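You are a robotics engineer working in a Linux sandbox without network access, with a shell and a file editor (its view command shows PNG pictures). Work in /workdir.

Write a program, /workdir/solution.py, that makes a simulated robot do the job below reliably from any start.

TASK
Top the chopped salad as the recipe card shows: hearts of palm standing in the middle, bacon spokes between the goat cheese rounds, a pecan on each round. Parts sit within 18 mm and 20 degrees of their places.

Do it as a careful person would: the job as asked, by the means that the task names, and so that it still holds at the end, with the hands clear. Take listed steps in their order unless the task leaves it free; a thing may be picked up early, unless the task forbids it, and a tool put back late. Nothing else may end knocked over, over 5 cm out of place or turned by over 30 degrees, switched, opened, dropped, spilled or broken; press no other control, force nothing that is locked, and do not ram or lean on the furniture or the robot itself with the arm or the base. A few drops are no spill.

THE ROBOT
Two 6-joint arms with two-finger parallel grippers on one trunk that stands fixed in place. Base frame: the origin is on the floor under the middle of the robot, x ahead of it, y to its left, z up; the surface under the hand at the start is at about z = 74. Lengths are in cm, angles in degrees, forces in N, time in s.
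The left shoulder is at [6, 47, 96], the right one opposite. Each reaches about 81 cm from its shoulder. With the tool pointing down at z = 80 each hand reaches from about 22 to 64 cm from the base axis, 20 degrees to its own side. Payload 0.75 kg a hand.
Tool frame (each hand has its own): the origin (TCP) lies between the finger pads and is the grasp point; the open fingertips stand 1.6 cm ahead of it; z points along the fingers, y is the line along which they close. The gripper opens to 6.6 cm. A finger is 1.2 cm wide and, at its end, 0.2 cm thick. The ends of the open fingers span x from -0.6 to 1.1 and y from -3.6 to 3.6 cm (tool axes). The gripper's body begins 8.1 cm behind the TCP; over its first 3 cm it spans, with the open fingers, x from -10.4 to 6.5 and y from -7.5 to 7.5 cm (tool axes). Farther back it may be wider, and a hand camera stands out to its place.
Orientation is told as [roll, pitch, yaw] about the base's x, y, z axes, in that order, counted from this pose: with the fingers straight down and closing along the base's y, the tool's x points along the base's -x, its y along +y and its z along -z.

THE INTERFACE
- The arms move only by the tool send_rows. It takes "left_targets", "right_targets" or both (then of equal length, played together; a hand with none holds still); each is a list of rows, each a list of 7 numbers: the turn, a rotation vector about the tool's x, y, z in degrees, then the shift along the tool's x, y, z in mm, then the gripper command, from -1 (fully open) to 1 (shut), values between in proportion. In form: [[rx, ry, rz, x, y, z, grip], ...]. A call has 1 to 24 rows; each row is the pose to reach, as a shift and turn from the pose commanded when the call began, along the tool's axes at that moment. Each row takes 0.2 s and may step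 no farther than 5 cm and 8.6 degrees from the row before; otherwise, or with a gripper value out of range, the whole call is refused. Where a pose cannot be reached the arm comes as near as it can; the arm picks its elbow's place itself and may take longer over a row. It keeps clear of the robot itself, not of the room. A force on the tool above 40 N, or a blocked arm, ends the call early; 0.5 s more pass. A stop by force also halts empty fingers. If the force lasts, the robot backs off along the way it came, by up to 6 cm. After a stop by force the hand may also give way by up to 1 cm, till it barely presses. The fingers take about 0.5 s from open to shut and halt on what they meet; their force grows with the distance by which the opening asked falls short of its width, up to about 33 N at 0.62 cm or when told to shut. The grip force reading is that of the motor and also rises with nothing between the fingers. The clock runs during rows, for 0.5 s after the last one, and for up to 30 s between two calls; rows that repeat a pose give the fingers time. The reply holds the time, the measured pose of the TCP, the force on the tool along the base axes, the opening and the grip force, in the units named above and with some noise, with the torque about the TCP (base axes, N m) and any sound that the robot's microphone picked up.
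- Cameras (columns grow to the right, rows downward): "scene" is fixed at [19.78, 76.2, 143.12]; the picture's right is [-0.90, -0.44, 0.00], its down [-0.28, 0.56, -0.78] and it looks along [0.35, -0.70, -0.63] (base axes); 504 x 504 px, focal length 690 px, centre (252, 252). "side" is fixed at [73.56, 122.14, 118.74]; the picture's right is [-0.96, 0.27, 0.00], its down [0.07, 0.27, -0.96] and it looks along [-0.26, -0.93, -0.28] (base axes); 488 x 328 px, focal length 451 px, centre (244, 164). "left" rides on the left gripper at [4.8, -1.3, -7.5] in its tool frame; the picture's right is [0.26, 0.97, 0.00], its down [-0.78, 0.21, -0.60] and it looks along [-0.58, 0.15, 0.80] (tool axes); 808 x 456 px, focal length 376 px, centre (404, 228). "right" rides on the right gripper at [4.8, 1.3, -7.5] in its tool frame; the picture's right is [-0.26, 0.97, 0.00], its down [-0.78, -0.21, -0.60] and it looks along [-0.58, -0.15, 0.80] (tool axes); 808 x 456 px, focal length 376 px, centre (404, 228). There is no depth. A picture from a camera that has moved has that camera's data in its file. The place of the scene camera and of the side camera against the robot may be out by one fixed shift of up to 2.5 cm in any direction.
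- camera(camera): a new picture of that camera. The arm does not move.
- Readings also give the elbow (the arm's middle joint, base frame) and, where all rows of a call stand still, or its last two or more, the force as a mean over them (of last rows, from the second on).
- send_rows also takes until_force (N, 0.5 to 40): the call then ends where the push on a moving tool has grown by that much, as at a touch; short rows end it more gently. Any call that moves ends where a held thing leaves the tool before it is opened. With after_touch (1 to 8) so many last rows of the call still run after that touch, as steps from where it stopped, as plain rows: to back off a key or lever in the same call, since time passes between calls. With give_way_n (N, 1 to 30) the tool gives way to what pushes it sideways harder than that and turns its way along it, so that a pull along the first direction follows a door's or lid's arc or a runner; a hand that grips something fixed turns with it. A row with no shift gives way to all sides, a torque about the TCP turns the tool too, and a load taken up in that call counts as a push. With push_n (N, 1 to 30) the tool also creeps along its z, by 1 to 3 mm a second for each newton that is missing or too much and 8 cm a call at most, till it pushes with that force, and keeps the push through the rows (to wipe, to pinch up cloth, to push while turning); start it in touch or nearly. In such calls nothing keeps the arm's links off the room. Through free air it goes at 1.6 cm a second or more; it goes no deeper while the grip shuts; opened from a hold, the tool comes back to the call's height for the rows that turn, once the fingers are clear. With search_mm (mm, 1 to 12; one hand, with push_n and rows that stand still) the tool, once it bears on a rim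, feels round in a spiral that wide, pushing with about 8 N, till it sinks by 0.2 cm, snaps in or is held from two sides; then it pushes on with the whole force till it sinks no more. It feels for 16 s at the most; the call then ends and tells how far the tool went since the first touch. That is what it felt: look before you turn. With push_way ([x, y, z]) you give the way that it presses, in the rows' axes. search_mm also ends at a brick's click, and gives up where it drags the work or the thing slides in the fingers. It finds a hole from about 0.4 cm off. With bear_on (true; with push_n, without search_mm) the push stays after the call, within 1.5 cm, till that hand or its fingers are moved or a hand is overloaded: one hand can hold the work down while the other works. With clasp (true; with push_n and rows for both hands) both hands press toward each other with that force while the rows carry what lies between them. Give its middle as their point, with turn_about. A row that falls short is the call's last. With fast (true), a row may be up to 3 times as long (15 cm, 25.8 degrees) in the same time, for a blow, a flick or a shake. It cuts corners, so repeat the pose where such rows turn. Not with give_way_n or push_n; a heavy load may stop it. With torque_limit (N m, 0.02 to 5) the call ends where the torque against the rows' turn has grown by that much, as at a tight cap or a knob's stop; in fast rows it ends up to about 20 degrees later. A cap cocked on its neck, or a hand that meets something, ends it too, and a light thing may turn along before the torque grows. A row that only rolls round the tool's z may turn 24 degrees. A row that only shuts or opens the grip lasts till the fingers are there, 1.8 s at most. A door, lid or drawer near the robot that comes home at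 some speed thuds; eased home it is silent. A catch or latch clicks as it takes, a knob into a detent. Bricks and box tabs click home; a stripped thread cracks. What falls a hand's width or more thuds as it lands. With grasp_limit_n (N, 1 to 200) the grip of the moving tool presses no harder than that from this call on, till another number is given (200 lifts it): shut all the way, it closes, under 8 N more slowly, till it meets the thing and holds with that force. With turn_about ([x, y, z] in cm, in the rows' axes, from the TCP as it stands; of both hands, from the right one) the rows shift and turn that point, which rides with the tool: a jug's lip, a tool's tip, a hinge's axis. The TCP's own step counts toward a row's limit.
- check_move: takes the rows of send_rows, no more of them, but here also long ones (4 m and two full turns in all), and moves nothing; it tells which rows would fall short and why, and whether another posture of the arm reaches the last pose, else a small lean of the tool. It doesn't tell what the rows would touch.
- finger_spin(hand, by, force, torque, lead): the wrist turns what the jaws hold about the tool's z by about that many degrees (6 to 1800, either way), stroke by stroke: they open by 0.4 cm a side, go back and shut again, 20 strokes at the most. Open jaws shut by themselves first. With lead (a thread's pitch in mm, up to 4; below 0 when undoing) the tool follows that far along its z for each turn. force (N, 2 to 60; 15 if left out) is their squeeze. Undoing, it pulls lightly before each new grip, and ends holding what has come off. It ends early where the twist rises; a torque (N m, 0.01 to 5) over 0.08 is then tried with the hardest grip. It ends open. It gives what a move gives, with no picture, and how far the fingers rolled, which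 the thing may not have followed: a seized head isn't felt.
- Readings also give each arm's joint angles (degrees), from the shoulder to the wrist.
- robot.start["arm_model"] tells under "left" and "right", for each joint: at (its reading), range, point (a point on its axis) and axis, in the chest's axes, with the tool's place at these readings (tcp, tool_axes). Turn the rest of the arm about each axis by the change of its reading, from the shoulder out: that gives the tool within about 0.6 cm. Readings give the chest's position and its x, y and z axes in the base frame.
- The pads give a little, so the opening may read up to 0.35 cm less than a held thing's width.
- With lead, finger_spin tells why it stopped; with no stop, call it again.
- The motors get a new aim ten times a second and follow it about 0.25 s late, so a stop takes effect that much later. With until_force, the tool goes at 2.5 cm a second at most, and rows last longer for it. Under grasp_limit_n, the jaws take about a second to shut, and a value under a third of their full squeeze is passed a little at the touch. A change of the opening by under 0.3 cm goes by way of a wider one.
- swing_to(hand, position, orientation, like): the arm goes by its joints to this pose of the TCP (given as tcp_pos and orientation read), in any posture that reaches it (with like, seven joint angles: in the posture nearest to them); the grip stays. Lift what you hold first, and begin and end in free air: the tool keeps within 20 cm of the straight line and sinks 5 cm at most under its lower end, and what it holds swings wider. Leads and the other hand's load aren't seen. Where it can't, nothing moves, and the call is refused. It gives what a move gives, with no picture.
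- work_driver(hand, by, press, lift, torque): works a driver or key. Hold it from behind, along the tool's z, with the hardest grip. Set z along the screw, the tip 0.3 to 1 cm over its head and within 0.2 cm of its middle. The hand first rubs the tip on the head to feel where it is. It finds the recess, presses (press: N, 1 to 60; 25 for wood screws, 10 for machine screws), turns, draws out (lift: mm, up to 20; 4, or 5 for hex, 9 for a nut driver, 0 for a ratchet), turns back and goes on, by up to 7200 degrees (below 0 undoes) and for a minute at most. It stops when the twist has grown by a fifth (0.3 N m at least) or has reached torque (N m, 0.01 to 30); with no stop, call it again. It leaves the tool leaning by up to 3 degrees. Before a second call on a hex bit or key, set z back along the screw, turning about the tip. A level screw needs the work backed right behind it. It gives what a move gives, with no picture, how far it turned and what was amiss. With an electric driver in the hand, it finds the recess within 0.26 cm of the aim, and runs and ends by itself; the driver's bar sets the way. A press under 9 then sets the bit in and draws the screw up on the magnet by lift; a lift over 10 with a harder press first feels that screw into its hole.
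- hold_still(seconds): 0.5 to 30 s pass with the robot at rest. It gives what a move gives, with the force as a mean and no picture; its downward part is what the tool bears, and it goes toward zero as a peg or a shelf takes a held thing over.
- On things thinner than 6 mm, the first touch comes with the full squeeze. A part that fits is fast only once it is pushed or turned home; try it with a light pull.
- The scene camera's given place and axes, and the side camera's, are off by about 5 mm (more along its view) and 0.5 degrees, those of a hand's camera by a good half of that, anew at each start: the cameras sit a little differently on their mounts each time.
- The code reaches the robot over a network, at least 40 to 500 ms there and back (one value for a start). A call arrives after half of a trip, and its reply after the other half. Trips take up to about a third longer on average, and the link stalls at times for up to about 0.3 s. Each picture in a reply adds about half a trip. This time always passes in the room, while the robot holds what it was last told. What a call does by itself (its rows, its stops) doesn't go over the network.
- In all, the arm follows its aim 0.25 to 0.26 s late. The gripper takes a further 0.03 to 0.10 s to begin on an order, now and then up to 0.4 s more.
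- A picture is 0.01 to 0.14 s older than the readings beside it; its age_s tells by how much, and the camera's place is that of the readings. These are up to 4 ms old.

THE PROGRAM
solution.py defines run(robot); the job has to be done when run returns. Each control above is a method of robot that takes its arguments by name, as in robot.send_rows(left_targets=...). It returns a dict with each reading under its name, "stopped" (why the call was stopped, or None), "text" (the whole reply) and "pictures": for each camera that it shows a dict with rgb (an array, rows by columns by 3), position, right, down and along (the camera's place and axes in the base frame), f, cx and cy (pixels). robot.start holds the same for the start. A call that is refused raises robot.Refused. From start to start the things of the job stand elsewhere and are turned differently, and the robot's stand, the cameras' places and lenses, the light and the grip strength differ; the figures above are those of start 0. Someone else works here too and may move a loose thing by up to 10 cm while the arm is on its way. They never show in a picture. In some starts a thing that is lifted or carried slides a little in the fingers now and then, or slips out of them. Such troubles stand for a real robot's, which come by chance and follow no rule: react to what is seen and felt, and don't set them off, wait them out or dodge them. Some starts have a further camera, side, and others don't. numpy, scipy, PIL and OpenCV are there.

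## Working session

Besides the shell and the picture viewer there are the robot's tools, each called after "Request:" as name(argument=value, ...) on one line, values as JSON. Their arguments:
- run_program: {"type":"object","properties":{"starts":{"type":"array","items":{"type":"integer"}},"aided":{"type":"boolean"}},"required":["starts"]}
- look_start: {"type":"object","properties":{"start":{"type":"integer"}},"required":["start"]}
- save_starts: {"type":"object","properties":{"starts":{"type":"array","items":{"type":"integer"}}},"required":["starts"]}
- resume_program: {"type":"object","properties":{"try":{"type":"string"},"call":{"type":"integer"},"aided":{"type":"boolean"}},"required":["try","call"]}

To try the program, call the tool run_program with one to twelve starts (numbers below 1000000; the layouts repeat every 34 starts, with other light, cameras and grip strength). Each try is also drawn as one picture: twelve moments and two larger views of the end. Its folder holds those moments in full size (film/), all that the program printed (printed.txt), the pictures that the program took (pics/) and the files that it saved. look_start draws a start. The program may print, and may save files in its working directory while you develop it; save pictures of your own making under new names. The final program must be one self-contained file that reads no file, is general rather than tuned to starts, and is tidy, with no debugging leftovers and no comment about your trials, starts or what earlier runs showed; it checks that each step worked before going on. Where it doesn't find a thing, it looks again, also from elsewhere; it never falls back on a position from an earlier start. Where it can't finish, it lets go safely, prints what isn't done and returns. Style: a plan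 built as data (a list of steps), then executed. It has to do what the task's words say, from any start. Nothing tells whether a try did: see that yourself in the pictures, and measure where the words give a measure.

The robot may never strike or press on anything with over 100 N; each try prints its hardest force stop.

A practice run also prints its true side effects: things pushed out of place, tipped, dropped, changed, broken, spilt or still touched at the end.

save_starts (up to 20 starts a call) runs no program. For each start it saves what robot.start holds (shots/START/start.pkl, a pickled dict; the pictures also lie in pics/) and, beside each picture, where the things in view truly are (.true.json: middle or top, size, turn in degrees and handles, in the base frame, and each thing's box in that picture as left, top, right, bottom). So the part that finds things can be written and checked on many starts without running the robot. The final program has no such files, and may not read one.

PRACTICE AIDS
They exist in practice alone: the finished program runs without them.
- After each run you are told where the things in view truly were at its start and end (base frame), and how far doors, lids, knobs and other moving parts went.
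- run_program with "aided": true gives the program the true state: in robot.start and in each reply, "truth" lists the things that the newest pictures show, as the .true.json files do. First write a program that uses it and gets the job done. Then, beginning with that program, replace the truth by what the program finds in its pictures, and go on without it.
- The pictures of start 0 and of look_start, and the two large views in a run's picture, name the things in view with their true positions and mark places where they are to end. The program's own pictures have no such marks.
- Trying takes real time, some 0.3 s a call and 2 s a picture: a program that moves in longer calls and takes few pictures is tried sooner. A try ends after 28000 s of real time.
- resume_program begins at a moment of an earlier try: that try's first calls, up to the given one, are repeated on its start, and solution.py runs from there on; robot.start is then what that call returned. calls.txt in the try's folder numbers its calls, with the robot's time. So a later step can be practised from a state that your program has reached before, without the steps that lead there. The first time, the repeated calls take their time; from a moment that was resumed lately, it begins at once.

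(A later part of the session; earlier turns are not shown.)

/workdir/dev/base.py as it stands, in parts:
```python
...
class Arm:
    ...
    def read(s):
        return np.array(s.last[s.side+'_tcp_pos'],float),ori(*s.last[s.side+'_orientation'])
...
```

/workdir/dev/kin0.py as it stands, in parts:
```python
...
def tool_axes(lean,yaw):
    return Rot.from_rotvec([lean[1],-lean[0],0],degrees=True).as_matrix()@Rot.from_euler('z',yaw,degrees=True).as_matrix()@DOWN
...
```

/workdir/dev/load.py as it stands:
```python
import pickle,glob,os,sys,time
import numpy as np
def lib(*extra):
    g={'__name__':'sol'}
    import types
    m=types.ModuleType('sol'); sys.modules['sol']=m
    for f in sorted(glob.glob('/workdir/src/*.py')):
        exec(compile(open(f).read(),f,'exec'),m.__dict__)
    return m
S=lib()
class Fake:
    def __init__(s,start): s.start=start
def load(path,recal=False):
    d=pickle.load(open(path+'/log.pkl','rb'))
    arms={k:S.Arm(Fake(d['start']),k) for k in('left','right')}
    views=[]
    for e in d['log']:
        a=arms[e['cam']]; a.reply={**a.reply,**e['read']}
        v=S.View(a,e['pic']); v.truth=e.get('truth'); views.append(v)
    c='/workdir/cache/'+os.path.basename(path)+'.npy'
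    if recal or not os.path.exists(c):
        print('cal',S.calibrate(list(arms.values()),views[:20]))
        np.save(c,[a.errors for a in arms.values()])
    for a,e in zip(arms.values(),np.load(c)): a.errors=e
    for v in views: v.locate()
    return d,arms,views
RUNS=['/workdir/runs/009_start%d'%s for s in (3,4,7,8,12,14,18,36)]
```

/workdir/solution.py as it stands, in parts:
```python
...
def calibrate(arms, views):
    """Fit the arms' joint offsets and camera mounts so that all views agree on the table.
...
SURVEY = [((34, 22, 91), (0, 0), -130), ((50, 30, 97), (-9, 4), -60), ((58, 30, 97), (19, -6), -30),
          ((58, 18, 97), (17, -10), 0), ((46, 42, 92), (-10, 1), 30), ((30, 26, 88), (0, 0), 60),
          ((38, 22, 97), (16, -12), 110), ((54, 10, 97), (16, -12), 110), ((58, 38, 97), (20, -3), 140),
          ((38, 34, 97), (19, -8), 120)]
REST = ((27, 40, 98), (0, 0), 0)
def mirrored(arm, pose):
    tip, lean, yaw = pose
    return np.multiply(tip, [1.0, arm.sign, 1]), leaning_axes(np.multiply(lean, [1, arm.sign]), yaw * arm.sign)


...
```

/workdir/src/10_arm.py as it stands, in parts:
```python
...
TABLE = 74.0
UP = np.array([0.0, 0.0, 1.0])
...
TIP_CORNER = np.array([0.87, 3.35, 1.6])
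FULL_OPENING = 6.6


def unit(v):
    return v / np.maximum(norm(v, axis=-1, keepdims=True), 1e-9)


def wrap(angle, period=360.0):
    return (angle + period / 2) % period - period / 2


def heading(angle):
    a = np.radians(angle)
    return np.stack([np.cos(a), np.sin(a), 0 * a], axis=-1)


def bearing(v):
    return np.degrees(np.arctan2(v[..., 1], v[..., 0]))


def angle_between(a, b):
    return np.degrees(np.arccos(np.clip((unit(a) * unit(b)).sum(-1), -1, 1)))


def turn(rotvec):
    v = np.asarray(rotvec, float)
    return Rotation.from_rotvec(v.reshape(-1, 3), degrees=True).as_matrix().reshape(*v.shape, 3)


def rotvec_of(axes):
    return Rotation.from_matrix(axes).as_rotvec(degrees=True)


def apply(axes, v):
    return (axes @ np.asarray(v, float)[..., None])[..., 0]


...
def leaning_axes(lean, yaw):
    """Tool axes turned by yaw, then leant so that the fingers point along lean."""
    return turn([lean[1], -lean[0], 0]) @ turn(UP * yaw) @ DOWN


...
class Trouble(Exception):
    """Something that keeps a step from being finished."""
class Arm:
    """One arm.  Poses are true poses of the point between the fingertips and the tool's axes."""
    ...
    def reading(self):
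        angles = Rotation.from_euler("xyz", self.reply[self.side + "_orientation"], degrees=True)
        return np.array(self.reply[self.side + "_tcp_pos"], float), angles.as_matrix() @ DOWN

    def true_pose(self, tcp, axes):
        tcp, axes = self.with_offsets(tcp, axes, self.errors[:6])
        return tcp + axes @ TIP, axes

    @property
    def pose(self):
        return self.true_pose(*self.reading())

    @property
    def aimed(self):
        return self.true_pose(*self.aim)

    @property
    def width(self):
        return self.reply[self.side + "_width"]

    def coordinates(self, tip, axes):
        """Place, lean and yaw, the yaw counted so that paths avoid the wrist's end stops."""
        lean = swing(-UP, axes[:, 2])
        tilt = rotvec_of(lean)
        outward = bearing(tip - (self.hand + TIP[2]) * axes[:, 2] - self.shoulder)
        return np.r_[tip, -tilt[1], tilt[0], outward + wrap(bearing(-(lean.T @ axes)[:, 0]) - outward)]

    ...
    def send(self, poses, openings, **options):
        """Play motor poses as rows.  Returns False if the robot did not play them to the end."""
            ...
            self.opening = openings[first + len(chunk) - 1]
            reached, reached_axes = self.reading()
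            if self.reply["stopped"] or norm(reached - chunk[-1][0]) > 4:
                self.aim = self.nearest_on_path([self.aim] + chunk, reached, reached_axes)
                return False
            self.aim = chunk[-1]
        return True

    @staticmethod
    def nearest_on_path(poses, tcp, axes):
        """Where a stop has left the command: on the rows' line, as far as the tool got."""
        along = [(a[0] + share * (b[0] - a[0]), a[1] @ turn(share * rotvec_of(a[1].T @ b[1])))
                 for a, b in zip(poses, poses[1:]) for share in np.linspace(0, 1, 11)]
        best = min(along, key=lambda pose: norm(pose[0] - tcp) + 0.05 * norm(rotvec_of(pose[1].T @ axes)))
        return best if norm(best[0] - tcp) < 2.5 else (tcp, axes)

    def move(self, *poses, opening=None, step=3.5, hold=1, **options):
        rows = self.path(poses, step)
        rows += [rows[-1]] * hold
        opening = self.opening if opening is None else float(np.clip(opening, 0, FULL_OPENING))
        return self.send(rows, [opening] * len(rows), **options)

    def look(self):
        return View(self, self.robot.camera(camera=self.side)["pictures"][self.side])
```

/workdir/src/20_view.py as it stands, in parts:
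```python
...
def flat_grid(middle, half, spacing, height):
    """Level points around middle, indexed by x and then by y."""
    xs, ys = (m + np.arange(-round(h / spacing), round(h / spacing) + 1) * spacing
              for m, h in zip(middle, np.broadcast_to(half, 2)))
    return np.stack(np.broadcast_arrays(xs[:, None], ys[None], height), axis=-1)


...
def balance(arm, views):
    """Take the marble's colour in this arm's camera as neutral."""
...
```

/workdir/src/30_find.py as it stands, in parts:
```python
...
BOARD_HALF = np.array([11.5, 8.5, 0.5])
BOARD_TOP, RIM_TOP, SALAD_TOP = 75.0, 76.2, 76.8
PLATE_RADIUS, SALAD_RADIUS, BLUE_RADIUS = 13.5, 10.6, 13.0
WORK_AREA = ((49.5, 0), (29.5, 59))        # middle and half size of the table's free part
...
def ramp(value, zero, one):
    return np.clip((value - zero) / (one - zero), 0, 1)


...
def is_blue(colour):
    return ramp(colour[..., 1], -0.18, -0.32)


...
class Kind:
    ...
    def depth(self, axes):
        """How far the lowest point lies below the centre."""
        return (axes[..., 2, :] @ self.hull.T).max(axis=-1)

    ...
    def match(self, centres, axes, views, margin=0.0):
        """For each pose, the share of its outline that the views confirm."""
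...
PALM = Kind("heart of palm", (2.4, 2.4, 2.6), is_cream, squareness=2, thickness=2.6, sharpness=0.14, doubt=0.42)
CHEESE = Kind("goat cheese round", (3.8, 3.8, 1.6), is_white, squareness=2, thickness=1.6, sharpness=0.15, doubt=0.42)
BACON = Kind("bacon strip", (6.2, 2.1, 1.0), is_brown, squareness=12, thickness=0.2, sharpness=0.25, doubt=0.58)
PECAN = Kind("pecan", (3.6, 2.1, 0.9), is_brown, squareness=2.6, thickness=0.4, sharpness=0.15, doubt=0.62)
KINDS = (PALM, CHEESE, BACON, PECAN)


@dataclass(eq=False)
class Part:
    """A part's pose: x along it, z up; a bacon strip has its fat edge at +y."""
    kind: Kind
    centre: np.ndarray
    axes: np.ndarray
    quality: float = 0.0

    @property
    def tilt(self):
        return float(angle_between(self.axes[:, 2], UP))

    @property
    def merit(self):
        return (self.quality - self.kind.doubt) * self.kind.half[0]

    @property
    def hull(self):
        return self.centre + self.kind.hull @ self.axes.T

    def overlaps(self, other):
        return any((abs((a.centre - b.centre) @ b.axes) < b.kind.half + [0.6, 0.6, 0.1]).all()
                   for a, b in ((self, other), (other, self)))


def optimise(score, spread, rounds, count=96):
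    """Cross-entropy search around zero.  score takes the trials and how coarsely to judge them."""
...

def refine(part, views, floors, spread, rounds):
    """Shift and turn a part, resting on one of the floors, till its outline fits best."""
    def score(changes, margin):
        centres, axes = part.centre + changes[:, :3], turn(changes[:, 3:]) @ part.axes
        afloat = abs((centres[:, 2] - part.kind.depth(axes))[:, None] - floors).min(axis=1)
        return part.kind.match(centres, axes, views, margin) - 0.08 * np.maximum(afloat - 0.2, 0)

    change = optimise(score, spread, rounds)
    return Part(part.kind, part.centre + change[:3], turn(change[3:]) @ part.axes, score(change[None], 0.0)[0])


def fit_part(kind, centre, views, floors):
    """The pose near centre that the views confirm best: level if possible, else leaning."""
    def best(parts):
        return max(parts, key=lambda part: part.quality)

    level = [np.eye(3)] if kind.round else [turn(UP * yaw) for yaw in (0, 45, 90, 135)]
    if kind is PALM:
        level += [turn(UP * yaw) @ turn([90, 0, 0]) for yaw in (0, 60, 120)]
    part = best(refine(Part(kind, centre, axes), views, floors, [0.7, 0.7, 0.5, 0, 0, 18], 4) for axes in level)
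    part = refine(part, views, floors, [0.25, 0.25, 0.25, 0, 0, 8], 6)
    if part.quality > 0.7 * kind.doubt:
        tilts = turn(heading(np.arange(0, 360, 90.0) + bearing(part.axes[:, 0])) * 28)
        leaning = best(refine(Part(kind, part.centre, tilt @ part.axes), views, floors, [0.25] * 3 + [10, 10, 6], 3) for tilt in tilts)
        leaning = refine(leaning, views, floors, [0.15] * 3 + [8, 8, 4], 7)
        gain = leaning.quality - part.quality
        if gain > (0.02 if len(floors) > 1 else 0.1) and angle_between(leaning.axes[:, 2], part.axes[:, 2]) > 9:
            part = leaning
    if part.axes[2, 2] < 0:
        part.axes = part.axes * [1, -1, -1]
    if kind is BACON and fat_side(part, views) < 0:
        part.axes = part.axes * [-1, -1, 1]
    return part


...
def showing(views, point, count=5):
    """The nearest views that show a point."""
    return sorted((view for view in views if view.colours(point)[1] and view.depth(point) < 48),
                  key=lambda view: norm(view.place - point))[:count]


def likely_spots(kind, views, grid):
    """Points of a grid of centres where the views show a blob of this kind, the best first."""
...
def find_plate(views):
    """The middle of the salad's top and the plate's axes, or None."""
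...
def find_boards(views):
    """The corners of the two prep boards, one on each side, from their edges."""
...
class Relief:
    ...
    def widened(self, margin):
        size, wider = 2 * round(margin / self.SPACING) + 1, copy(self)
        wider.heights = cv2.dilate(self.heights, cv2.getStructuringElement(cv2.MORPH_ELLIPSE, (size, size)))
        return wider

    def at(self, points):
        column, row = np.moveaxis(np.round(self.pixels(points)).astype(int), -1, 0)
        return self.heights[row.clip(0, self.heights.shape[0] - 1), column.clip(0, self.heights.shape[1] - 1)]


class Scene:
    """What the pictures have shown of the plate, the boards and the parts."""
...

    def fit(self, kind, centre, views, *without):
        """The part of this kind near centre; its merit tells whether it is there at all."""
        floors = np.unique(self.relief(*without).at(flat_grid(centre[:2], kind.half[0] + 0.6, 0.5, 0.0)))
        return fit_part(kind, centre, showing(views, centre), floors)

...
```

```bash
cd /workdir; python3 - <<'E'
s=open('src/30_find.py').read()
s=s.replace('''def refine(part, views, floors, spread, rounds):
    """Shift and turn a part, resting on one of the floors, till its outline fits best."""
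    def score(changes, margin):
        centres, axes = part.centre + changes[:, :3], turn(changes[:, 3:]) @ part.axes
        afloat = abs((centres[:, 2] - part.kind.depth(axes))[:, None] - floors).min(axis=1)
        return part.kind.match(centres, axes, views, margin) - 0.08 * np.maximum(afloat - 0.2, 0)

    change = optimise(score, spread, rounds)
    return Part(part.kind, part.centre + change[:3], turn(change[3:]) @ part.axes, score(change[None], 0.0)[0])
''','''def refine(part, views, spread, rounds, floors=None, frame=np.eye(3)):
    """Shift and turn a part along and about frame's axes till its outline fits best.

    It keeps to one of the floors or, without any, near to where it was thought to be.
    """
    def posed(changes):
        return part.centre + changes[..., :3] @ frame.T, turn(changes[..., 3:] @ frame.T) @ part.axes

    def score(changes, margin):
        centres, axes = posed(changes)
        if floors is None:
            penalty = 0.01 * norm(changes / np.maximum(spread, 1e-6), axis=1)
        else:
            afloat = abs((centres[:, 2] - part.kind.depth(axes))[:, None] - floors).min(axis=1)
            penalty = 0.08 * np.maximum(afloat - 0.2, 0)
        return part.kind.match(centres, axes, views, margin) - penalty

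    change = optimise(score, spread, rounds)
    return Part(part.kind, *posed(change), score(change[None], 0.0)[0], views)
''')
s=s.replace("views, floors, [0.7, 0.7, 0.5, 0, 0, 18], 4)","views, [0.7, 0.7, 0.5, 0, 0, 18], 4, floors)")
s=s.replace("views, floors, [0.25, 0.25, 0.25, 0, 0, 8], 6)","views, [0.25, 0.25, 0.25, 0, 0, 8], 6, floors)")
s=s.replace("views, floors, [0.25] * 3 + [10, 10, 6], 3)","views, [0.25] * 3 + [10, 10, 6], 3, floors)")
s=s.replace("views, floors, [0.15] * 3 + [8, 8, 4], 7)","views, [0.15] * 3 + [8, 8, 4], 7, floors)")
s=s.replace('''    quality: float = 0.0
''','''    quality: float = 0.0
    views: tuple = ()       # the views that show it in this pose
''')
s=s.replace('''    def overlaps(self, other):
        return any((abs((a.centre - b.centre) @ b.axes) < b.kind.half + [0.6, 0.6, 0.1]).all()
                   for a, b in ((self, other), (other, self)))
''','''    def covers(self, point):
        return (abs((point - self.centre) @ self.axes) < self.kind.half + [0.5, 0.5, 0.3]).all()

    def overlaps(self, other):
        stacked = {self.kind, other.kind} == {CHEESE, PECAN}
        return not stacked and (self.covers(other.centre) or other.covers(self.centre))
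''')
i=s.index("    def fit(self, kind, centre")
s=s[:i]+'''    def floors(self, kind, centre, *without):
        """The heights of all that a part at centre may rest on."""
        return np.unique(self.relief(*without).at(flat_grid(centre[:2], kind.half[0] + 0.6, 0.5, 0.0)))

    def fit(self, kind, centre, views, *without):
        """The part of this kind near centre; its merit tells whether it is there at all."""
        return fit_part(kind, centre, showing(views, centre), self.floors(kind, centre, *without))

    def search(self, kinds, views, area=WORK_AREA, tries=7):
        """Add the parts of these kinds that the views show and that aren't known yet."""
        grid, fits = flat_grid(*area, 0.4, 0.0), []
        grid[..., 2] = np.maximum(self.relief().at(grid), (TABLE + BOARD_TOP) / 2)

        def explained(kind, spot):
            return any(part.kind.colour is kind.colour and part.covers(np.r_[spot[:2], part.centre[2]])
                       for part in self.parts + [fit for fit in fits if fit.quality > 0.85])

        for kind in kinds:
            spots = (spot for spot in likely_spots(kind, views, grid + UP * kind.half[2])
                     if (abs(spot[:2] - WORK_AREA[0]) < WORK_AREA[1]).all() and showing(views, spot) and not explained(kind, spot))
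            for spot in islice(spots, tries):
                fits.append(self.fit(kind, spot, views))
        for fit in sorted(fits, key=lambda part: -part.merit):
            if fit.merit > 0 and len(self.of(fit.kind)) < EACH and not any(fit.overlaps(part) for part in self.parts):
                self.parts.append(fit)

    def of(self, kind):
        return [part for part in self.parts if part.kind is kind]
'''
s=s.replace("KINDS = (PALM, CHEESE, BACON, PECAN)\n","KINDS = (PALM, CHEESE, BACON, PECAN)\nEACH = 3                    # parts of each kind\n")
open('src/30_find.py','w').write(s)
E
cat > src/40_plan.py <<'E'
# ---------------------------------------------------------------- planning picks and places

PLINTH, CARD_FOOT, CARD_SLOPE = 19.0, 70.0, 0.4     # the free space ends at these x
HAND_OVER = np.array([33.0, 0.0, 0.0])              # both hands reach here with ease
HOP = 2.5                                           # the cost of setting a part down on its way
FLIP = turn([0, 180, 0])

# Points on a finger (y counts outward from its pad) and on the gripper's body, from the fingertips.
FINGER_POINTS = np.array([[x, y, -back] for back in (0, 0.6, 1.3, 2.2, 3.4, 5, 7)
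                          for x in (-0.55 - 0.16 * back, 0.5 + 0.3 * back) for y in (0, 0.2 + 0.36 * back)])
BODY_POINTS = np.array([[x, y, -9.2] for x in np.linspace(-10.8, 6.2, 5) for y in np.linspace(-7.5, 7.5, 4)])


@dataclass
class Holds:
    """Ways to hold a part: the fingertips' place and the tool's axes in its frame, and its width there."""
    tips: np.ndarray
    axes: np.ndarray
    widths: np.ndarray

    def __getitem__(self, index):
        return Holds(self.tips[[index]], self.axes[[index]], self.widths[[index]])


@dataclass
class Poses:
    """For each hold, the best pose of the hand, its opening and what it costs."""
    costs: np.ndarray
    tips: np.ndarray
    axes: np.ndarray
    openings: np.ndarray


def holds_of(kind):
    yaws = {BACON: (0, 180), PECAN: (0, 90)}.get(kind, (0,))
    pitches = np.arange(-90, 90, 7.5) if kind is PALM else np.arange(-45, 46, 7.5)
    yaw, pitch = np.array(list(product(yaws, pitches))).T
    axes, slant = tool_axes(yaw, pitch), np.radians(pitch)
    beyond = 0.7 if kind is PALM else (kind.half[2] - 0.15 - 0.5 * abs(np.sin(slant))) / np.cos(slant)
    return Holds(axes[:, :, 2] * np.reshape(beyond, (-1, 1)), axes, np.where(yaw == 90, kind.size[0], kind.size[1]))


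def symmetries(kind):
    if kind.round:
        spins = turn(UP * np.arange(0, 360, 15.0)[:, None])
        return np.concatenate([spins, spins @ FLIP]) if kind is PALM else spins
    return turn(UP * np.array([[0], [180]] if kind is PECAN else [[0]]))


def liberties(kind, picking):
    """Turns (roll, pitch, yaw) by which the hand may miss a hold, the gaps beside the part, and their costs."""
    if picking:
        turns = np.array(list(product((0, -8, 8, -16, 16), (0,), (0,) if kind.round else (0, -11, 11, -22, 22))))
        costs = ((turns / [9, 1, 13]) ** 2).sum(axis=1)
    else:
        tilts = (0, -7, 7, -14, 14, -21, 21)
        turns = np.array([t for t in product(tilts, tilts, (0,) if kind.round else (0, -5, 5)) if norm(t) < 26])
        costs = ((turns / ([10, 10, 1] if kind is PALM else [15, 15, 7])) ** 2).sum(axis=1)
    return np.tile(turns, (2, 1)), np.repeat([0.9, 0.45], len(turns)), np.r_[costs, costs + 1.2]


def hand_poses(arm, part, holds, relief, picking):
    """The best hand pose for each hold, to pick a part up or to let go of it where it is to lie."""
    kind, count = part.kind, len(holds.widths)
    turns, gaps, costs = liberties(kind, picking)
    level = turn(UP * (bearing(holds.axes[:, :, 1]) - 90)[:, None])
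    misses = turn(turns @ level.transpose(0, 2, 1))
    alike = part.axes @ symmetries(kind)
    frames = (alike[None, :, None] @ misses[:, None]).reshape(count, -1, 3, 3)
    axes = frames @ holds.axes[:, None]
    tips = part.centre + apply(frames, holds.tips[:, None])
    gaps, costs = np.tile(gaps, len(alike)), np.tile(costs, len(alike))

    lean, slack = angle_between(axes[..., 2], -UP), np.full(axes.shape[:2], -1.0)
    slack[lean < 56] = arm.slack(tips[lean < 56], axes[lean < 56])
    likeness = (axes * arm.aimed[1]).sum(axis=(2, 3))
    costs = np.where(slack > 0, costs + 0.5 * (lean / 40) ** 2 + 0.7 * ramp(slack, 2.5, 0) - 0.02 * (likeness - 3), np.inf)
    rows, short = np.arange(count)[:, None], np.argsort(costs, axis=1)[:, :150]
    costs, tips, axes, frames, gaps = costs[rows, short], tips[rows, short], axes[rows, short], frames[rows, short], gaps[short]

    openings = np.minimum(holds.widths[:, None] + 2 * gaps, FULL_OPENING)
    finger = FINGER_POINTS + openings[..., None, None] * [0, 0.5, 0]
    closed = FINGER_POINTS[:4] + (openings - 2 * gaps)[..., None, None] * [0, 0.5, 0]
    body = np.broadcast_to(BODY_POINTS, (*costs.shape, *BODY_POINTS.shape))
    points = np.concatenate([finger, finger * [1, -1, 1], closed, closed * [1, -1, 1], body], axis=2)
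    points = tips[..., None, :] + points @ axes.swapaxes(2, 3)
    rise, safe_rise = (np.maximum((ground.at(points) + 0.12 - points[..., 2]).max(axis=2), 0) for ground in relief)
    if picking:
        limit = 0.55 * kind.half[2] + 0.2
    else:
        limit, hull = 1.3, part.centre + kind.hull[::2] @ frames.swapaxes(2, 3)
        rise = np.maximum(rise, (relief[0].at(hull) + 0.1 - hull[..., 2]).max(axis=2))
    toward_card = (points[..., 0] - CARD_SLOPE * (points[..., 2] - TABLE)).max(axis=2) - CARD_FOOT
    fits = (rise < limit) & (points[..., 0].min(axis=2) > PLINTH) & (toward_card < max(part.centre[0] + 3.5 - CARD_FOOT, 2.5))
    costs = np.where(fits, costs + 2.5 * (rise / limit) ** 2 + np.clip(safe_rise - rise, 0, 1.5) + 0.2 * np.maximum(toward_card, 0), np.inf)
    best = rows[:, 0], np.argmin(costs, axis=1)
    return Poses(costs[best], tips[best] + UP * rise[best][:, None], axes[best], openings[best])


def clearances(scene, *without):
    """The relief with the least margin that the hand needs, and with a comfortable one."""
    relief = scene.relief(*without)
    return relief.widened(0.2), relief.widened(0.8)


def resting_spots(scene, part):
    """Free level places for setting a part down: near the hand-over point and near to each arm."""
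    relief, grid = scene.relief(part), flat_grid((42, 0), (17, 38), 1.0, 0.0).reshape(-1, 3)
    around = relief.at(grid[:, None] + np.concatenate([heading(np.arange(0, 360, 20.0)) * r for r in (0, 1.5, 3, 4.6)]))
    free, spots = np.ptp(around, axis=1) < 0.05, []
    free &= around[:, 0] < BOARD_TOP + 0.05
    for wish in HAND_OVER + [[0, 0, 0], [0, 9, 0], [0, -9, 0], [7, 26, 0], [7, -26, 0]]:
        if free.any():
            nearest = np.argmin(np.where(free, norm(grid - wish, axis=1), np.inf))
            spots.append(grid[nearest] + UP * around[nearest, 0])
            free &= norm(grid - grid[nearest], axis=1) > 5
    return spots


@dataclass
class Carry:
    """One pick and place."""
    cost: float
    arm: Arm
    part: Part
    hold: Holds
    goal: Part


def plan_carry(arms, scene, parts, goal):
    """The first carry of the cheapest way to bring one of the parts to the goal, or None."""
    kind, holds = goal.kind, holds_of(goal.kind)
    reliefs = {part: clearances(scene, part) for part in parts}

    def costs(part, relief, picking):
        return np.array([hand_poses(arm, part, holds, relief, picking).costs for arm in arms])

    def carry(part, target, table, extra):
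        arm, hold = np.unravel_index(np.argmin(table), table.shape)
        return Carry(table.min() + extra + 0.01 * norm(part.centre - target.centre), arms[arm], part, holds[hold], target)

    picks = {part: costs(part, reliefs[part], True) for part in parts}
    places = {part: costs(goal, reliefs[part], False) for part in parts}
    options = [carry(part, goal, picks[part] + places[part], 0) for part in parts]
    if min(option.cost for option in options) > HOP + 0.5:
        part = min(parts, key=lambda part: picks[part].min() + min(places[part].min(), 9))
        stances = [np.eye(3)] if kind.round else [turn(UP * yaw) for yaw in range(0, 360 if kind is BACON else 180, 30)]
        if kind is PALM and part.tilt > 45:
            stances += [turn(UP * yaw) @ turn([90, 0, 0]) for yaw in range(0, 180, 45)]
        for spot, axes in product(resting_spots(scene, part), stances):
            rest = Part(kind, spot + UP * kind.depth(axes), axes)
            onward = (costs(rest, reliefs[part], True) + places[part]).min()
            if rest.tilt > 45:
                onward = min(onward, 3 * HOP + 0.1 * norm((spot - HAND_OVER)[:2]))
            if np.isfinite(onward) and (norm(rest.centre - part.centre) > 1 or norm(rest.axes - part.axes) > 0.3):
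                options.append(carry(part, rest, picks[part] + costs(rest, reliefs[part], False), onward + HOP))
    best = min(options, key=lambda option: option.cost)
    return best if np.isfinite(best.cost) else None
E
cat > dev/p1.py <<'E'
from load import *
from sol import *
import json,glob
np.set_printoptions(precision=1,suppress=True,linewidth=200)
K={'h':PALM,'g':CHEESE,'b':BACON,'c':PECAN}
def truth_scene(s):
    d=pickle.load(open(f'/workdir/shots/{s}/start.pkl','rb')); th={}
    for f in glob.glob(f'/workdir/shots/{s}/pics/*.true.json'):
        for t in json.load(open(f))['things']: th[(t['name'],tuple(t['centre']))]=t
    T=list(th.values()); pl=[t for t in T if t['name']=='salad plate'][0]
    B=[t for t in T if 'board' in t['name']]
    boards=[np.array(t['centre'])+np.array(list(product((-1,1),repeat=3)))*BOARD_HALF@turn(UP*t['yaw']).T for t in B]
    sc=Scene((np.r_[pl['centre'][:2],SALAD_TOP],turn(UP*(pl['yaw']+90))),boards)
    for t in T:
        if t['size'][0]>7: continue
        c=np.array(t['centre']); R=turn(UP*t['yaw'])
        if t['tilt']>80: R=R@turn([0,90,0])
        elif t['tilt']:
            b=min(B,key=lambda b:norm(b['centre']-c)); Rb=turn(UP*b['yaw']); l=(c-b['centre'])@Rb
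            i=np.argmax((abs(l)-BOARD_HALF)[:2]); out=Rb[:,i]*np.sign(l[i])
            R=turn(np.cross(UP,out)*t['tilt'])@R
        k=K[t['name'][0]]
        if t['tilt']: c[2]=74+k.depth(R)
        sc.parts.append(Part(k,c,R))
    return [Arm(Fake(d),k) for k in('left','right')],sc
STEPS=[(PALM,2.15,(0,120,240),0),(BACON,6.67,(60,180,300),0),(CHEESE,6.7,(0,120,240),0),(PECAN,6.7,(0,120,240),1.6)]
if __name__=='__main__':
  for s in eval(sys.argv[1]):
    arms,sc=truth_scene(s); out=[]; t0=time.time()
    for kind,r,angs,h in STEPS:
        goals=[Part(kind,sc.middle+sc.axes@heading(a)*r+UP*(h+kind.half[2]),sc.axes@turn(UP*a)) for a in angs]
        goals.sort(key=lambda g:-min(norm(g.centre-a.shoulder) for a in arms))
        loose=sc.of(kind); o=kind.name[0]+':'
        for g in goals:
            if not loose: o+=' ?'; continue
            for n in range(4):
                c=plan_carry(arms,sc,loose,g)
                if c is None: o+=' FAIL%s'%[tuple(int(z) for z in (*p.centre[:2],p.tilt)) for p in loose]; sc.parts.append(g); break
                o+=' '+c.arm.side[0]+'%.0f'%c.cost+('' if c.goal is g else '>')
                sc.parts.remove(c.part); loose.remove(c.part); sc.parts.append(c.goal)
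                if c.goal is g: break
                loose.append(c.goal)
        out.append(o)
    print(s,' | '.join(out),'%.0fs'%(time.time()-t0),flush=True)
E
cd dev; export OMP_NUM_THREADS=1 OPENBLAS_NUM_THREADS=1; time (python3 p1.py "range(0,8,2)" >o1.txt & python3 p1.py "range(1,8,2)" > o2.txt; wait); cat o1.txt o2.txt
```

```text
0 h: l1 l1 l0 | b: r4> l1 r4> l2 r3 | g: l1 l1 l0 | p: l4 r1 r3> l0 31s
2 h: l1 l1 l1 | b: r4> l1 r4> l1 r2 | g: l1 l1 l1 | p: r4> l1 r1 r3> l0 31s
4 h: r1 l1 l3> r1 | b: r2 r4 r3 | g: l4 l1 l3 | p: r3 r2 r1 22s
6 h: l4> r1 l2 l4> r2 | b: r2 r3 r1 | g: r3 l1 l3> r0 | p: r2 r2 r0 23s
1 h: l1 l1 l3> r1 | b: r4 r4 r1 | g: l3 l0 l3> r0 | p: r3 r2 r1 31s
3 h: l1 l1 l3 | b: r5> l2 r8> l4 r6 | g: l2 l2 l0 | p: r5> l3 r1 r3> l0 46s
5 h: l3 l2 l3> r1 | b: r3 r4 r4> r1 | g: l5> r2 l1 l3> r0 | p: r2 r2 r1 25s
7 h: l1 l1 l1 | b: r1 r4> r2 r1 | g: l1 l1 l0 | p: r2 r0 r2 14s
real	1m56.767s
user	3m12.624s
sys	0m29.903s
```

```bash
cd /workdir/dev; export OMP_NUM_THREADS=1 OPENBLAS_NUM_THREADS=1; time (python3 p1.py "range(8,34,2)" >o1.txt & python3 p1.py "range(9,34,2)" > o2.txt; wait); cat o1.txt o2.txt | sort -n
```

```text
8 h: l2 l2 l3 | b: r3 r1 r10> l0 | g: l2 l0 l1 | p: r2 r3 r1 25s
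9 h: l1 l1 l1 | b: l2 r4> l2 r2 | g: l1 l1 l0 | p: l3 r1 r3> l0 25s
10 h: l2 l1 l6> r1 | b: r2 r4 r4 | g: l4> r2 l1 l3> r0 | p: r2 r2 r0 25s
11 h: l1 l1 l1 | b: r4> l2 r5> l2 r2 | g: l1 l2 l0 | p: r5> l2 r1 r3> l0 32s
12 h: l1 l1 l3 | b: r4> l2 r8> l2 ? | g: l2 l1 l0 | p: r5> l2 r1 r3> l0 30s
13 h: l1 l1 l1 | b: r4> l2 r1 r3> l0 | g: l2 l1 l0 | p: r2 r4> l1 r1 26s
14 h: l1 l1 l1 | b: r4> l1 r5> l2 r4> l0 | g: l1 l1 l0 | p: r4> l2 r1 r4 41s
15 h: l1 l2 l1 | b: r5> l3 r5 r1 | g: l2 l2 l1 | p: r5 r1 r2 26s
16 h: l1 l1 l1 | b: r5> l2 r6> l3 r4> l0 | g: l2 l2 l0 | p: r5> l2 r1 r3> l0 51s
17 h: l1 l1 l0 | b: r4> l1 r4> l1 r3> l0 | g: l1 l1 l0 | p: l4 r1 r3> l0 43s
18 h: l2 l1 l4> r2 | b: r1 r1 r5> r0 | g: l4> r1 l0 l3> r0 | p: r2 r2 r0 26s
19 h: l0 l0 l1 | b: r0 r2 r2 | g: l1 l0 l1 | p: r1 r0 r2 5s
20 h: l1 l1 l2 | b: r1 r1 r2 | g: l1 l0 l2 | p: r1 r0 r0 5s
21 h: l1 l1 l4 | b: l2 r5> l2 r4> l0 | g: l1 l1 l1 | p: r4> l2 r1 r3 40s
22 h: r1 r2 l3> r1 | b: r3 r4 r4 | g: l5> r2 l2 l4> r1 | p: r2 r2 r1 26s
23 h: l0 l0 l1 | b: r3> l1 r1 r8> l0 | g: l1 l0 l0 | p: r1 r2 r1 25s
24 h: l1 l1 l1 | b: r3 r4> l1 r5 | g: l1 l1 l0 | p: r4 r0 r3 38s
25 h: l0 l0 l1 | b: r1 r1 r4> l1 | g: l0 l0 l0 | p: r1 r0 r1 15s
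26 h: l1 l2 l1 | b: r4 r5> l2 r8> r1 | g: l2 l2 l0 | p: r3 r0 r2 39s
27 h: l1 l1 l1 | b: l3 l5 r3 | g: l2 l2 l0 | p: r5> l2 r1 r3> l0 28s
28 h: l1 l1 l0 | b: r3> l1 r4> l1 r6> l0 | g: l1 l1 l0 | p: r4> l1 r0 r2 37s
29 h: l1 l1 l0 | b: l1 r4> l1 r4> l0 | g: l1 l1 l0 | p: r4> l1 r1 r3> l0 36s
30 h: l1 l2 l3 | b: r4> l2 l2 r5> l0 | g: l1 l1 l0 | p: r4> l2 r1 r3> l0 38s
31 h: l1 l1 l4 | b: r4> l1 r5> l2 r7 | g: l1 l1 l0 | p: r4> l2 r1 r3> l0 49s
32 h: l2 l1 l3> r0 | b: r1 r1 r1 | g: l4> r1 l0 l3> r0 | p: r1 r1 r0 8s
33 h: l1 l1 l1 | b: r4> l1 r4> l2 r3> l0 | g: l1 l1 l0 | p: r4> l2 r1 r3> l0 39s
real	6m29.296s
user	11m7.453s
sys	1m40.625s
```

```bash
cd /workdir; python3 - <<'E'
s=open('src/10_arm.py').read()
s=s.replace('''    def look(self):''','''    def ease_to(self, tip, axes, back, opening=None):
        """Come to a pose from tip + back, making up for how the soft joints trail their aim.

        The last part of the way is felt.  Returns by how much the fingertips fall short.
        """
        stages = [back, unit(back) * 0.7, 0.0, 0.0, 0.0]
        for number, stage in enumerate(stages):
            error = tip + stage - self.pose[0]
            if number > 2 and norm(error) < 0.13:
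                break
            options = {"step": 0.5, "until_force": TOUCH} if number else {"step": 2.0}
            if not self.move((self.aimed[0] + error, axes), opening=opening, **options) and number > 1:
                break
        return tip - self.pose[0]

    def grip(self, opening, **options):
        self.opening = opening
        return self.send([self.aim] * 4, [opening] * 4, **options)

    def look(self):''')
s=s.replace("FULL_OPENING = 6.6\n","FULL_OPENING = 6.6\nTOUCH, SQUEEZE = 7.0, 12.0             # forces in N\n")
open('src/10_arm.py','w').write(s)
E
cat > src/50_job.py <<'E'
# ---------------------------------------------------------------- the job

@dataclass
class Step:
    """A ring of parts on the salad, each pointing outward; angles count in the plate's frame."""
    kind: Kind
    radius: float
    angles: tuple
    base: Kind = None


PLAN = [Step(PALM, 2.1, (0, 120, 240)),
        Step(BACON, 6.7, (60, 180, 300)),
        Step(CHEESE, 6.7, (0, 120, 240)),
        Step(PECAN, 6.7, (0, 120, 240), base=CHEESE)]

NEAR_ENOUGH, STRAIGHT_ENOUGH = 1.1, 12.0    # well inside the 18 mm and 20 degrees allowed
TRAVEL_HEIGHT = 84.5
MOVES_PER_STEP, SURVEYS = 24, 7


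def sits_at(part, place):
    askew = wrap(bearing(part.axes[:, 0]) - bearing(place.axes[:, 0]), 360 if part.kind is BACON else 180)
    return (norm(part.centre - place.centre) < NEAR_ENOUGH and part.tilt < STRAIGHT_ENOUGH + 5
            and (part.kind.round or abs(askew) < STRAIGHT_ENOUGH))


def viewpoint(point, axes, distance):
    """The hand pose from which the camera sees a point clear of the fingers."""
    return point + axes @ [0.3 * distance, 0, -distance], axes


class Cook:
    def __init__(self, robot):
        self.arms = [Arm(robot, side) for side in ("left", "right")]
        self.scene, self.surveys, self.calibrated = None, 0, False

    # -- getting about

    def travel(self, arm, pose, opening=None):
        """Go to a pose over the tops of all things, with the other arm out of the way."""
        for other in self.arms:
            if other is not arm and norm(other.aimed[0] - mirrored(other, REST)[0]) > 5:
                self.go(other, mirrored(other, REST))
        return self.go(arm, pose, opening)

    @staticmethod
    def go(arm, pose, opening=None):
        for _ in range(3):
            holding = arm.opening == 0 and arm.width > 0.5
            raised = [(np.r_[tip[:2], max(tip[2], TRAVEL_HEIGHT)], axes) for tip, axes in (arm.aimed, pose)]
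            if arm.move(*raised, pose, opening=opening) or (holding and arm.width < 0.5):
                return
        raise Trouble(f"the {arm.side} arm does not get to {np.round(pose[0])}")

    # -- looking

    def look_around(self, point, distance=11.0):
        """Views of a point from three sides."""
        arm = min(self.arms, key=lambda arm: norm(point - arm.shoulder) + 0.1 * norm(point - arm.aimed[0]))
        outward, views = point - arm.shoulder, []
        lean = unit(outward[:2]) * np.clip(1.8 * (norm(outward[:2]) - 54), 0, 35)
        yaws = bearing(outward) + np.array([-115, 0, 115])
        for yaw in yaws if arm.coordinates(*arm.aimed)[5] < yaws[1] else yaws[::-1]:
            tip, axes = viewpoint(point, leaning_axes(lean, yaw), distance)
            self.travel(arm, (np.clip(tip, [26, -60, TRAVEL_HEIGHT], [68, 60, 110]), axes), FULL_OPENING)
            views.append(arm.look())
        return views

    def survey(self):
        """Find everything anew.  Each further survey looks from somewhat different places."""
        views = []
        while self.surveys < SURVEYS:
            shift, spin = heading(self.surveys * 130.0) * min(self.surveys, 1) * 3 * [0.5, 1, 0], self.surveys % 2 * 15
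            self.surveys += 1
            for arm, (tip, lean, yaw) in product(self.arms, SURVEY):
                self.travel(arm, mirrored(arm, (tip + shift, lean, yaw - spin)), FULL_OPENING)
                views.append(arm.look())
            if not self.calibrated:
                self.calibrated = calibrate(self.arms, views) < 0.15
                for arm in self.arms:
                    balance(arm, views)
            plate = find_plate(views) if self.calibrated else None
            if plate:
                close = self.look_around(plate[0], 14) if self.scene else []
                self.scene = Scene(plate, find_boards(views))
                self.scene.search(KINDS, views + close)
                if len(self.scene.parts) == EACH * len(KINDS):
                    return
            views = views[-2 * len(SURVEY):]
        raise Trouble("not everything was found")

    def find_again(self, part, point):
        """Look for a part around a point, and all over the table if it isn't there."""
        self.scene.parts.remove(part)
        self.scene.search([part.kind], self.look_around(point), (point[:2], 13), tries=4)
        if len(self.scene.of(part.kind)) < EACH:
            self.survey()
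            return None
        return self.scene.parts[-1]

    def confirm(self, part, views):
        """The part as these views show it, if they agree with what is known of it; else None."""
        views = showing(views, part.centre)
        seen = refine(part, views, [0.4, 0.4, 0, 0, 0, 5], 8)
        best = self.scene.fit(part.kind, part.centre, views, part)
        return seen if seen.merit > 0 and seen.quality > best.quality - 0.08 else None

    def plate_has_moved(self, view):
        rim = heading(np.arange(0, 360, 3.0))[:, None] * (BLUE_RADIUS + np.array([[-0.3], [0], [0.3]]))
        colours, clear = view.colours(self.scene.middle + rim + UP * (RIM_TOP - SALAD_TOP))
        blue = is_blue(colours).max(axis=1)[clear.all(axis=1)]
        return len(blue) > 12 and blue.mean() < 0.4

    def review(self):
        """Look the plate over from three sides and take note of how each part on it sits."""
        views = self.look_around(self.scene.middle)
        if sum(map(self.plate_has_moved, views)) > 1:
            return self.survey()
        for part in [part for part in self.scene.parts if norm(part.centre - self.scene.middle) < PLATE_RADIUS]:
            seen = self.scene.fit(part.kind, part.centre, views, part)
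            if seen.merit > 0:
                self.scene.update(part, seen)
            elif not self.find_again(part, part.centre):
                return

    # -- handling

    def pick(self, carry):
        """Take the part up.  Returns False, with the scene brought up to date, if that didn't work."""
        arm, part, scene = carry.arm, carry.part, self.scene
        relief = clearances(scene, part)
        grasp = hand_poses(arm, part, carry.hold, relief, True)
        self.travel(arm, viewpoint(part.centre, grasp.axes[0], 6.5), FULL_OPENING)
        seen = self.confirm(part, [arm.look()])
        if seen:
            scene.update(part, seen)
            grasp = hand_poses(arm, part, carry.hold, relief, True)
        if not seen or not np.isfinite(grasp.costs[0]):
            expected, found = part.centre, self.find_again(part, part.centre)
            if found and norm(found.centre - expected) > 2 and len(scene.floors(part.kind, expected, found)) >= 1:
                self.survey()
            return False
        tip, axes = grasp.tips[0], grasp.axes[0]
        back = axes[:, 2] * (part.hull[:, 2].max() + 0.9 - tip[2]) / axes[2, 2]
        if angle_between(axes[:, 1], arm.aimed[1][:, 1]) > 20:
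            self.travel(arm, viewpoint(part.centre, axes, 6.5))
        short = arm.ease_to(tip, axes, back, grasp.openings[0])
        if norm(short) < 0.35 + 0.4 * part.kind.half[2]:
            arm.grip(0.0, grasp_limit_n=SQUEEZE)
        if arm.opening == 0 and abs(arm.width - carry.hold.widths[0]) < 0.6:
            return True
        self.withdraw(arm, grasp.openings[0])
        self.find_again(part, part.centre)
        return False

    @staticmethod
    def withdraw(arm, opening):
        arm.grip(opening)
        tip, axes = arm.aimed
        arm.move((tip - 3.5 * axes[:, 2], axes), step=1.0)

    def hold_seen(self, arm, kind, hold, view):
        """How the part really lies between the fingers."""
        axes = view.tool @ hold.axes[0].T
        part = refine(Part(kind, view.tip - axes @ hold.tips[0], axes), [view], [0.5, 0.12, 0.4, 4, 12, 4], 10, frame=view.tool)
        if part.merit < 0:
            return hold
        return Holds(((view.tip - part.centre) @ part.axes)[None], (part.axes.T @ view.tool)[None], hold.widths)

    def place(self, carry):
        """Carry the held part to its goal, let go of it there and see how it sits."""
        arm, part, goal, scene = carry.arm, carry.part, carry.goal, self.scene
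        relief = clearances(scene, part)
        release = hand_poses(arm, goal, carry.hold, relief, False)
        tip, axes = arm.aimed
        arm.move((tip + 2 * UP, axes), step=1.0, hold=0)
        if arm.width > 0.5:
            self.go(arm, (np.r_[release.tips[0][:2], TRAVEL_HEIGHT], release.axes[0]))
        if arm.width < 0.5:
            self.find_again(part, arm.pose[0] * [1, 1, 0] + UP * BOARD_TOP)
            return
        view = arm.look()
        hold, moved = self.hold_seen(arm, part.kind, carry.hold, view), self.plate_has_moved(view)
        release = hand_poses(arm, goal, hold, relief, False)
        if moved or not np.isfinite(release.costs[0]):
            goal, release = self.way_out(arm, part, hold, relief, moved)
        tip, axes = release.tips[0], release.axes[0]
        if norm((tip - arm.aimed[0])[:2]) > 2 or angle_between(axes[:, 1], arm.aimed[1][:, 1]) > 15:
            self.go(arm, (np.r_[tip[:2], TRAVEL_HEIGHT], axes))
        arm.ease_to(tip, axes, 2.5 * UP)
        self.withdraw(arm, release.openings[0])
        scene.update(part, goal)
        arm.move(viewpoint(goal.centre, axes, 6.5), opening=FULL_OPENING)
        seen = scene.fit(part.kind, goal.centre, [arm.look()], part)
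        if moved:
            self.survey()
        elif seen.merit > 0 and sits_at(seen, goal):
            scene.update(part, seen)
        else:
            self.find_again(part, goal.centre)

    def way_out(self, arm, part, hold, relief, back):
        """Somewhere else to set down a held part that can't go to its goal."""
        spots = [part.centre - UP * part.kind.depth(part.axes)] if back else resting_spots(self.scene, part)
        rests = [Part(part.kind, spot + UP * part.kind.depth(axes), axes) for spot in spots for axes in stances(part.kind, True)]
        options = [(rest, hand_poses(arm, rest, hold, relief, False)) for rest in rests + [copy(part)]]
        rest, release = min(options, key=lambda option: option[1].costs[0])
        if not np.isfinite(release.costs[0]):
            raise Trouble(f"there is no way to set the {part.kind.name} down")
        return rest, release

    def let_go(self):
        """Set down whatever is still held and take both hands away."""
        for arm in self.arms:
            if arm.opening == 0 and arm.width > 0.5:
                tip, axes = arm.aimed
                arm.move((np.r_[tip[:2], TABLE], axes), step=0.5, until_force=TOUCH)
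                self.withdraw(arm, min(arm.width + 1.8, FULL_OPENING))
        for arm in self.arms:
            self.go(arm, mirrored(arm, REST), FULL_OPENING)

    # -- the recipe

    def places(self, step):
        """The step's places, those first that are hardest to reach."""
        scene, places = self.scene, []
        for angle in step.angles:
            centre = scene.middle + scene.axes @ heading(angle) * step.radius + UP * step.kind.half[2]
            if step.base:
                base = min(scene.of(step.base), key=lambda part: norm(part.centre - centre), default=None)
                if base and norm((base.centre - centre)[:2]) < 2 * NEAR_ENOUGH:
                    centre[:2] = (centre[:2] + base.centre[:2]) / 2
                centre[2] += step.base.size[2]
            places.append(Part(step.kind, centre, scene.axes @ turn(UP * angle)))
        return sorted(places, key=lambda place: -min(norm(place.centre - arm.shoulder) for arm in self.arms))

    def open_places(self, step):
        return [place for place in self.places(step) if not any(sits_at(part, place) for part in self.scene.of(step.kind))]

    def serve(self, step):
        """Bring one loose part to an open place, or nearer to it."""
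        loose = [part for part in self.scene.of(step.kind) if not any(sits_at(part, place) for place in self.places(step))]
        plans = (plan_carry(self.arms, self.scene, loose, place) for place in self.open_places(step) if loose)
        carry = next(filter(None, plans), None)
        if not carry:
            return self.survey()
        part = carry.part
        if len(self.scene.floors(part.kind, part.centre, part)) > 1 and not part.seen_closely:
            self.find_again(part, part.centre)
        elif self.pick(carry):
            self.place(carry)

    def complete(self, steps):
        """Work till a look over the plate shows all of these steps done."""
        reviewed = False
        for _ in range(MOVES_PER_STEP):
            step = next((step for step in steps if self.open_places(step)), None)
            if step:
                self.serve(step)
            elif reviewed:
                return
            else:
                self.review()
            reviewed = not step
        raise Trouble("the parts would not stay in their places")


def run(robot):
    cook = Cook(robot)
    try:
        cook.survey()
        for done in range(len(PLAN)):
            cook.complete(PLAN[:done + 1])
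        print("The salad is topped.")
    except (Trouble, robot.Refused) as trouble:
        missing = [(len(cook.open_places(step)) if cook.scene else EACH, step.kind.name) for step in PLAN]
        print(f"Not finished: {trouble}. Not in place:", ", ".join(f"{count} x {name}" for count, name in missing if count))
    try:
        cook.let_go()
    except (Trouble, robot.Refused) as trouble:
        print(f"The hands are not clear: {trouble}.")
E
python3 - <<'E'
s=open('/workdir/src/30_find.py').read()
s=s.replace('''    def of(self, kind):''','''    @staticmethod
    def update(part, seen):
        part.centre, part.axes, part.quality, part.views = seen.centre, seen.axes, seen.quality, seen.views + part.views * part.covers(seen.centre)

    def of(self, kind):''')
s=s.replace('''    def covers(self, point):''','''    @property
    def seen_closely(self):
        return sum(norm(view.place - self.centre) < 27 for view in self.views) > 1

    def covers(self, point):''')
s=s.replace("score(change[None], 0.0)[0], views)","score(change[None], 0.0)[0], tuple(views))")
s=s.replace("part.views * part.covers(seen.centre)","part.views * bool(part.covers(seen.centre))")
open('/workdir/src/30_find.py','w').write(s)
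s=open('/workdir/src/40_plan.py').read()
s=s.replace('''        stances = [np.eye(3)] if kind.round else [turn(UP * yaw) for yaw in range(0, 360 if kind is BACON else 180, 30)]
        if kind is PALM and part.tilt > 45:
            stances += [turn(UP * yaw) @ turn([90, 0, 0]) for yaw in range(0, 180, 45)]
        for spot, axes in product(resting_spots(scene, part), stances):''','''        for spot, axes in product(resting_spots(scene, part), stances(kind, part.tilt > 45)):''')
s=s.replace('''@dataclass
class Carry:''','''def stances(kind, lying_too):
    """The ways in which a part can be set down."""
    if not kind.round:
        return [turn(UP * yaw) for yaw in range(0, 360 if kind is BACON else 180, 30)]
    return [np.eye(3)] + [turn(UP * yaw) @ turn([90, 0, 0]) for yaw in range(0, 180, 45) if lying_too and kind is PALM]


@dataclass
class Carry:''')
open('/workdir/src/40_plan.py','w').write(s)
E
cat > dev/trace.py <<'E'


# ==== development tracing (not part of the final program)
import pickle as _pk, time as _tm
np.set_printoptions(precision=2, suppress=True, linewidth=200)
_LOG = dict(views=[], events=[]); _F = open('trace.txt', 'w'); _ST = dict(clock=0, truth={}, n=0, off=np.zeros(3))
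def _say(*a):
    print('%6.1f' % _ST['clock'], *a, file=_F, flush=True)
def _p(p):
    return 'None' if p is None else '%s%s t%d y%d q%.2f' % (p.kind.name[0], p.centre, p.tilt, bearing(p.axes[:, 0]), p.quality)
def _tr(p):
    T = [t for t in _ST.get('last') or [] if t['name'][0] == {'p': 'c'}.get(p.kind.name[0], p.kind.name[0]) and t['size'][0] < 7]
    if not T: return ''
    t = min(T, key=lambda t: norm(t['centre'] - p.centre)); return ' TRUE%s t%d y%d' % (np.array(t['centre']), t['tilt'], t['yaw'])
class _Rec:
    def __init__(s, robot): s.r = robot; s.start = robot.start; s.Refused = robot.Refused; s.last = robot.start
    def send_rows(s, **k):
        r = s.last = s.r.send_rows(**k); _ST['clock'] = r['clock']; _ST['n'] += 1
        if r.get('truth'): _ST['last'] = r['truth']
        side = 'left' if 'left_targets' in k else 'right'
        extra = [l for l in r['text'].split('\n') if any(w in l.lower() for w in ('sound', 'short', 'heard', 'left the'))]
        if r['stopped'] or extra: _say('   !call', _ST['n'], str(r['stopped'])[:70], r[side + '_contact_force'], 'w', r[side + '_width'], [e[:110] for e in extra])
        return r
    def camera(s, camera):
        r = s.r.camera(camera=camera); _ST['n'] += 1
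        if r.get('truth'): _ST['last'] = r['truth']
        _LOG['views'].append(dict(cam=camera, call=_ST['n'], pic={k: v for k, v in r['pictures'][camera].items() if k != 'rgb'}, truth=r.get('truth'),
                                  read={n: v for n, v in s.last.items() if n not in ('truth', 'text', 'pictures')}))
        return r
def _wrap(cls, name, before=None, after=None):
    f = cls[name] if isinstance(cls, dict) else getattr(cls, name)
    def g(*a, **k):
        if before: before(*a, **k)
        r = f(*a, **k)
        if after: after(r, *a, **k)
        return r
    if isinstance(cls, dict): cls[name] = g
    else: setattr(cls, name, g)
def _ev(tag, **k): _LOG['events'].append(dict(tag=tag, view=len(_LOG['views']) - 1, **k))
def _d(p): return p and (p.kind.name, p.centre.copy(), p.axes.copy(), p.quality)
def _lean(ax): return 'lean%d' % angle_between(ax[:, 2], -UP)
_wrap(globals(), 'calibrate', after=lambda r, arms, v: (_say('cal', round(r, 3), *[a.errors for a in arms]), _LOG.update(errors=[a.errors for a in arms])))
_wrap(Cook, 'survey', lambda c: _say('SURVEY'), lambda r, c: (_say('plate', c.scene.middle, round(bearing(c.scene.axes[:, 0])), '\n' + '\n'.join('       ' + _p(p) for p in c.scene.parts)),
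      _ev('scene', plate=(c.scene.middle, c.scene.axes), boards=c.scene.boards, parts=[_d(p) for p in c.scene.parts])))
_wrap(Scene, 'search', after=lambda r, s, kinds, *a, **k: _say('  search', [len(s.of(q)) for q in KINDS]))
_wrap(Cook, 'find_again', lambda c, p, pt: _say('AGAIN', _p(p), pt), lambda r, c, p, pt: (_say('  ->', _p(r), _tr(r) if r else ''), _ev('again', part=_d(r))))
_wrap(Cook, 'review', lambda c: _say('REVIEW'), lambda r, c: (_say(' ; '.join(_p(p) for p in c.scene.parts if norm(p.centre - c.scene.middle) < 14)), _ev('review', parts=[_d(p) for p in c.scene.parts])))
_wrap(Cook, 'pick', lambda c, k: _say('PICK call', _ST['n'], k.arm.side, 'cost %.1f' % k.cost, _p(k.part), '=>', _p(k.goal)), lambda r, c, k: _say('  picked', r, 'w', k.arm.width))
_wrap(Cook, 'confirm', after=lambda r, c, p, v: (_say('  confirm', _p(r), _tr(p)), _ev('confirm', prior=_d(p), part=_d(r))))
_wrap(Cook, 'place', after=lambda r, c, k: (_say('  placed', _p(k.part), 'err', k.part.centre - k.goal.centre, _tr(k.part)), _ev('placed', part=_d(k.part))))
_wrap(Cook, 'hold_seen', after=lambda r, c, arm, kind, h, v: (_say('  hold', 'unseen' if r is h else '', 'w', arm.width, 'shift', (h.tips[0] @ h.axes[0] - r.tips[0] @ r.axes[0]), 'turn', rotvec_of(r.axes[0].T @ h.axes[0])),
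      _ev('hold', kind=kind.name, nominal=(h.tips, h.axes, h.widths), seen=(r.tips, r.axes, r.widths))))
_wrap(Cook, 'way_out', lambda *a: _say('WAY OUT'))
_wrap(Arm, 'ease_to', lambda a, *x, **k: _ST.update(n0=_ST['n']), lambda r, a, tip, ax, *x, **k: _say('  ease', tip, _lean(ax), 'slack %.1f' % a.slack(tip, ax), 'short', r, 'calls', _ST['n'] - _ST['n0'], 'aim-pose', a.aimed[0] - a.pose[0], 'F', a.reply[a.side + '_contact_force']))
_run = run
def run(robot):
    import traceback
    try: _run(_Rec(robot))
    except Exception: traceback.print_exc(file=_F); traceback.print_exc()
    _say('END cpu %.0f pictures %d calls %d' % (_tm.process_time(), len(_LOG['views']), _ST['n']))
    _pk.dump(dict(start=robot.start, **_LOG), open('log.pkl', 'wb'))
E
cat > build.sh <<'E'
#!/bin/bash
cd /workdir
python3 - "$@" <<'P'
import glob,sys
s='\n\n'.join(open(f).read().strip('\n')+'\n' for f in sorted(glob.glob('src/*.py')))
if 'dev' in sys.argv: s+=open('dev/trace.py').read()
open('solution.py','w').write(s); compile(s,'solution.py','exec'); print(len(s.splitlines()),'lines')
P
E
chmod +x build.sh; ./build.sh dev; df -h /workdir | tail -1
```

```text
1315 lines
/dev/vda        252G  1.8G   80G   3% /
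```

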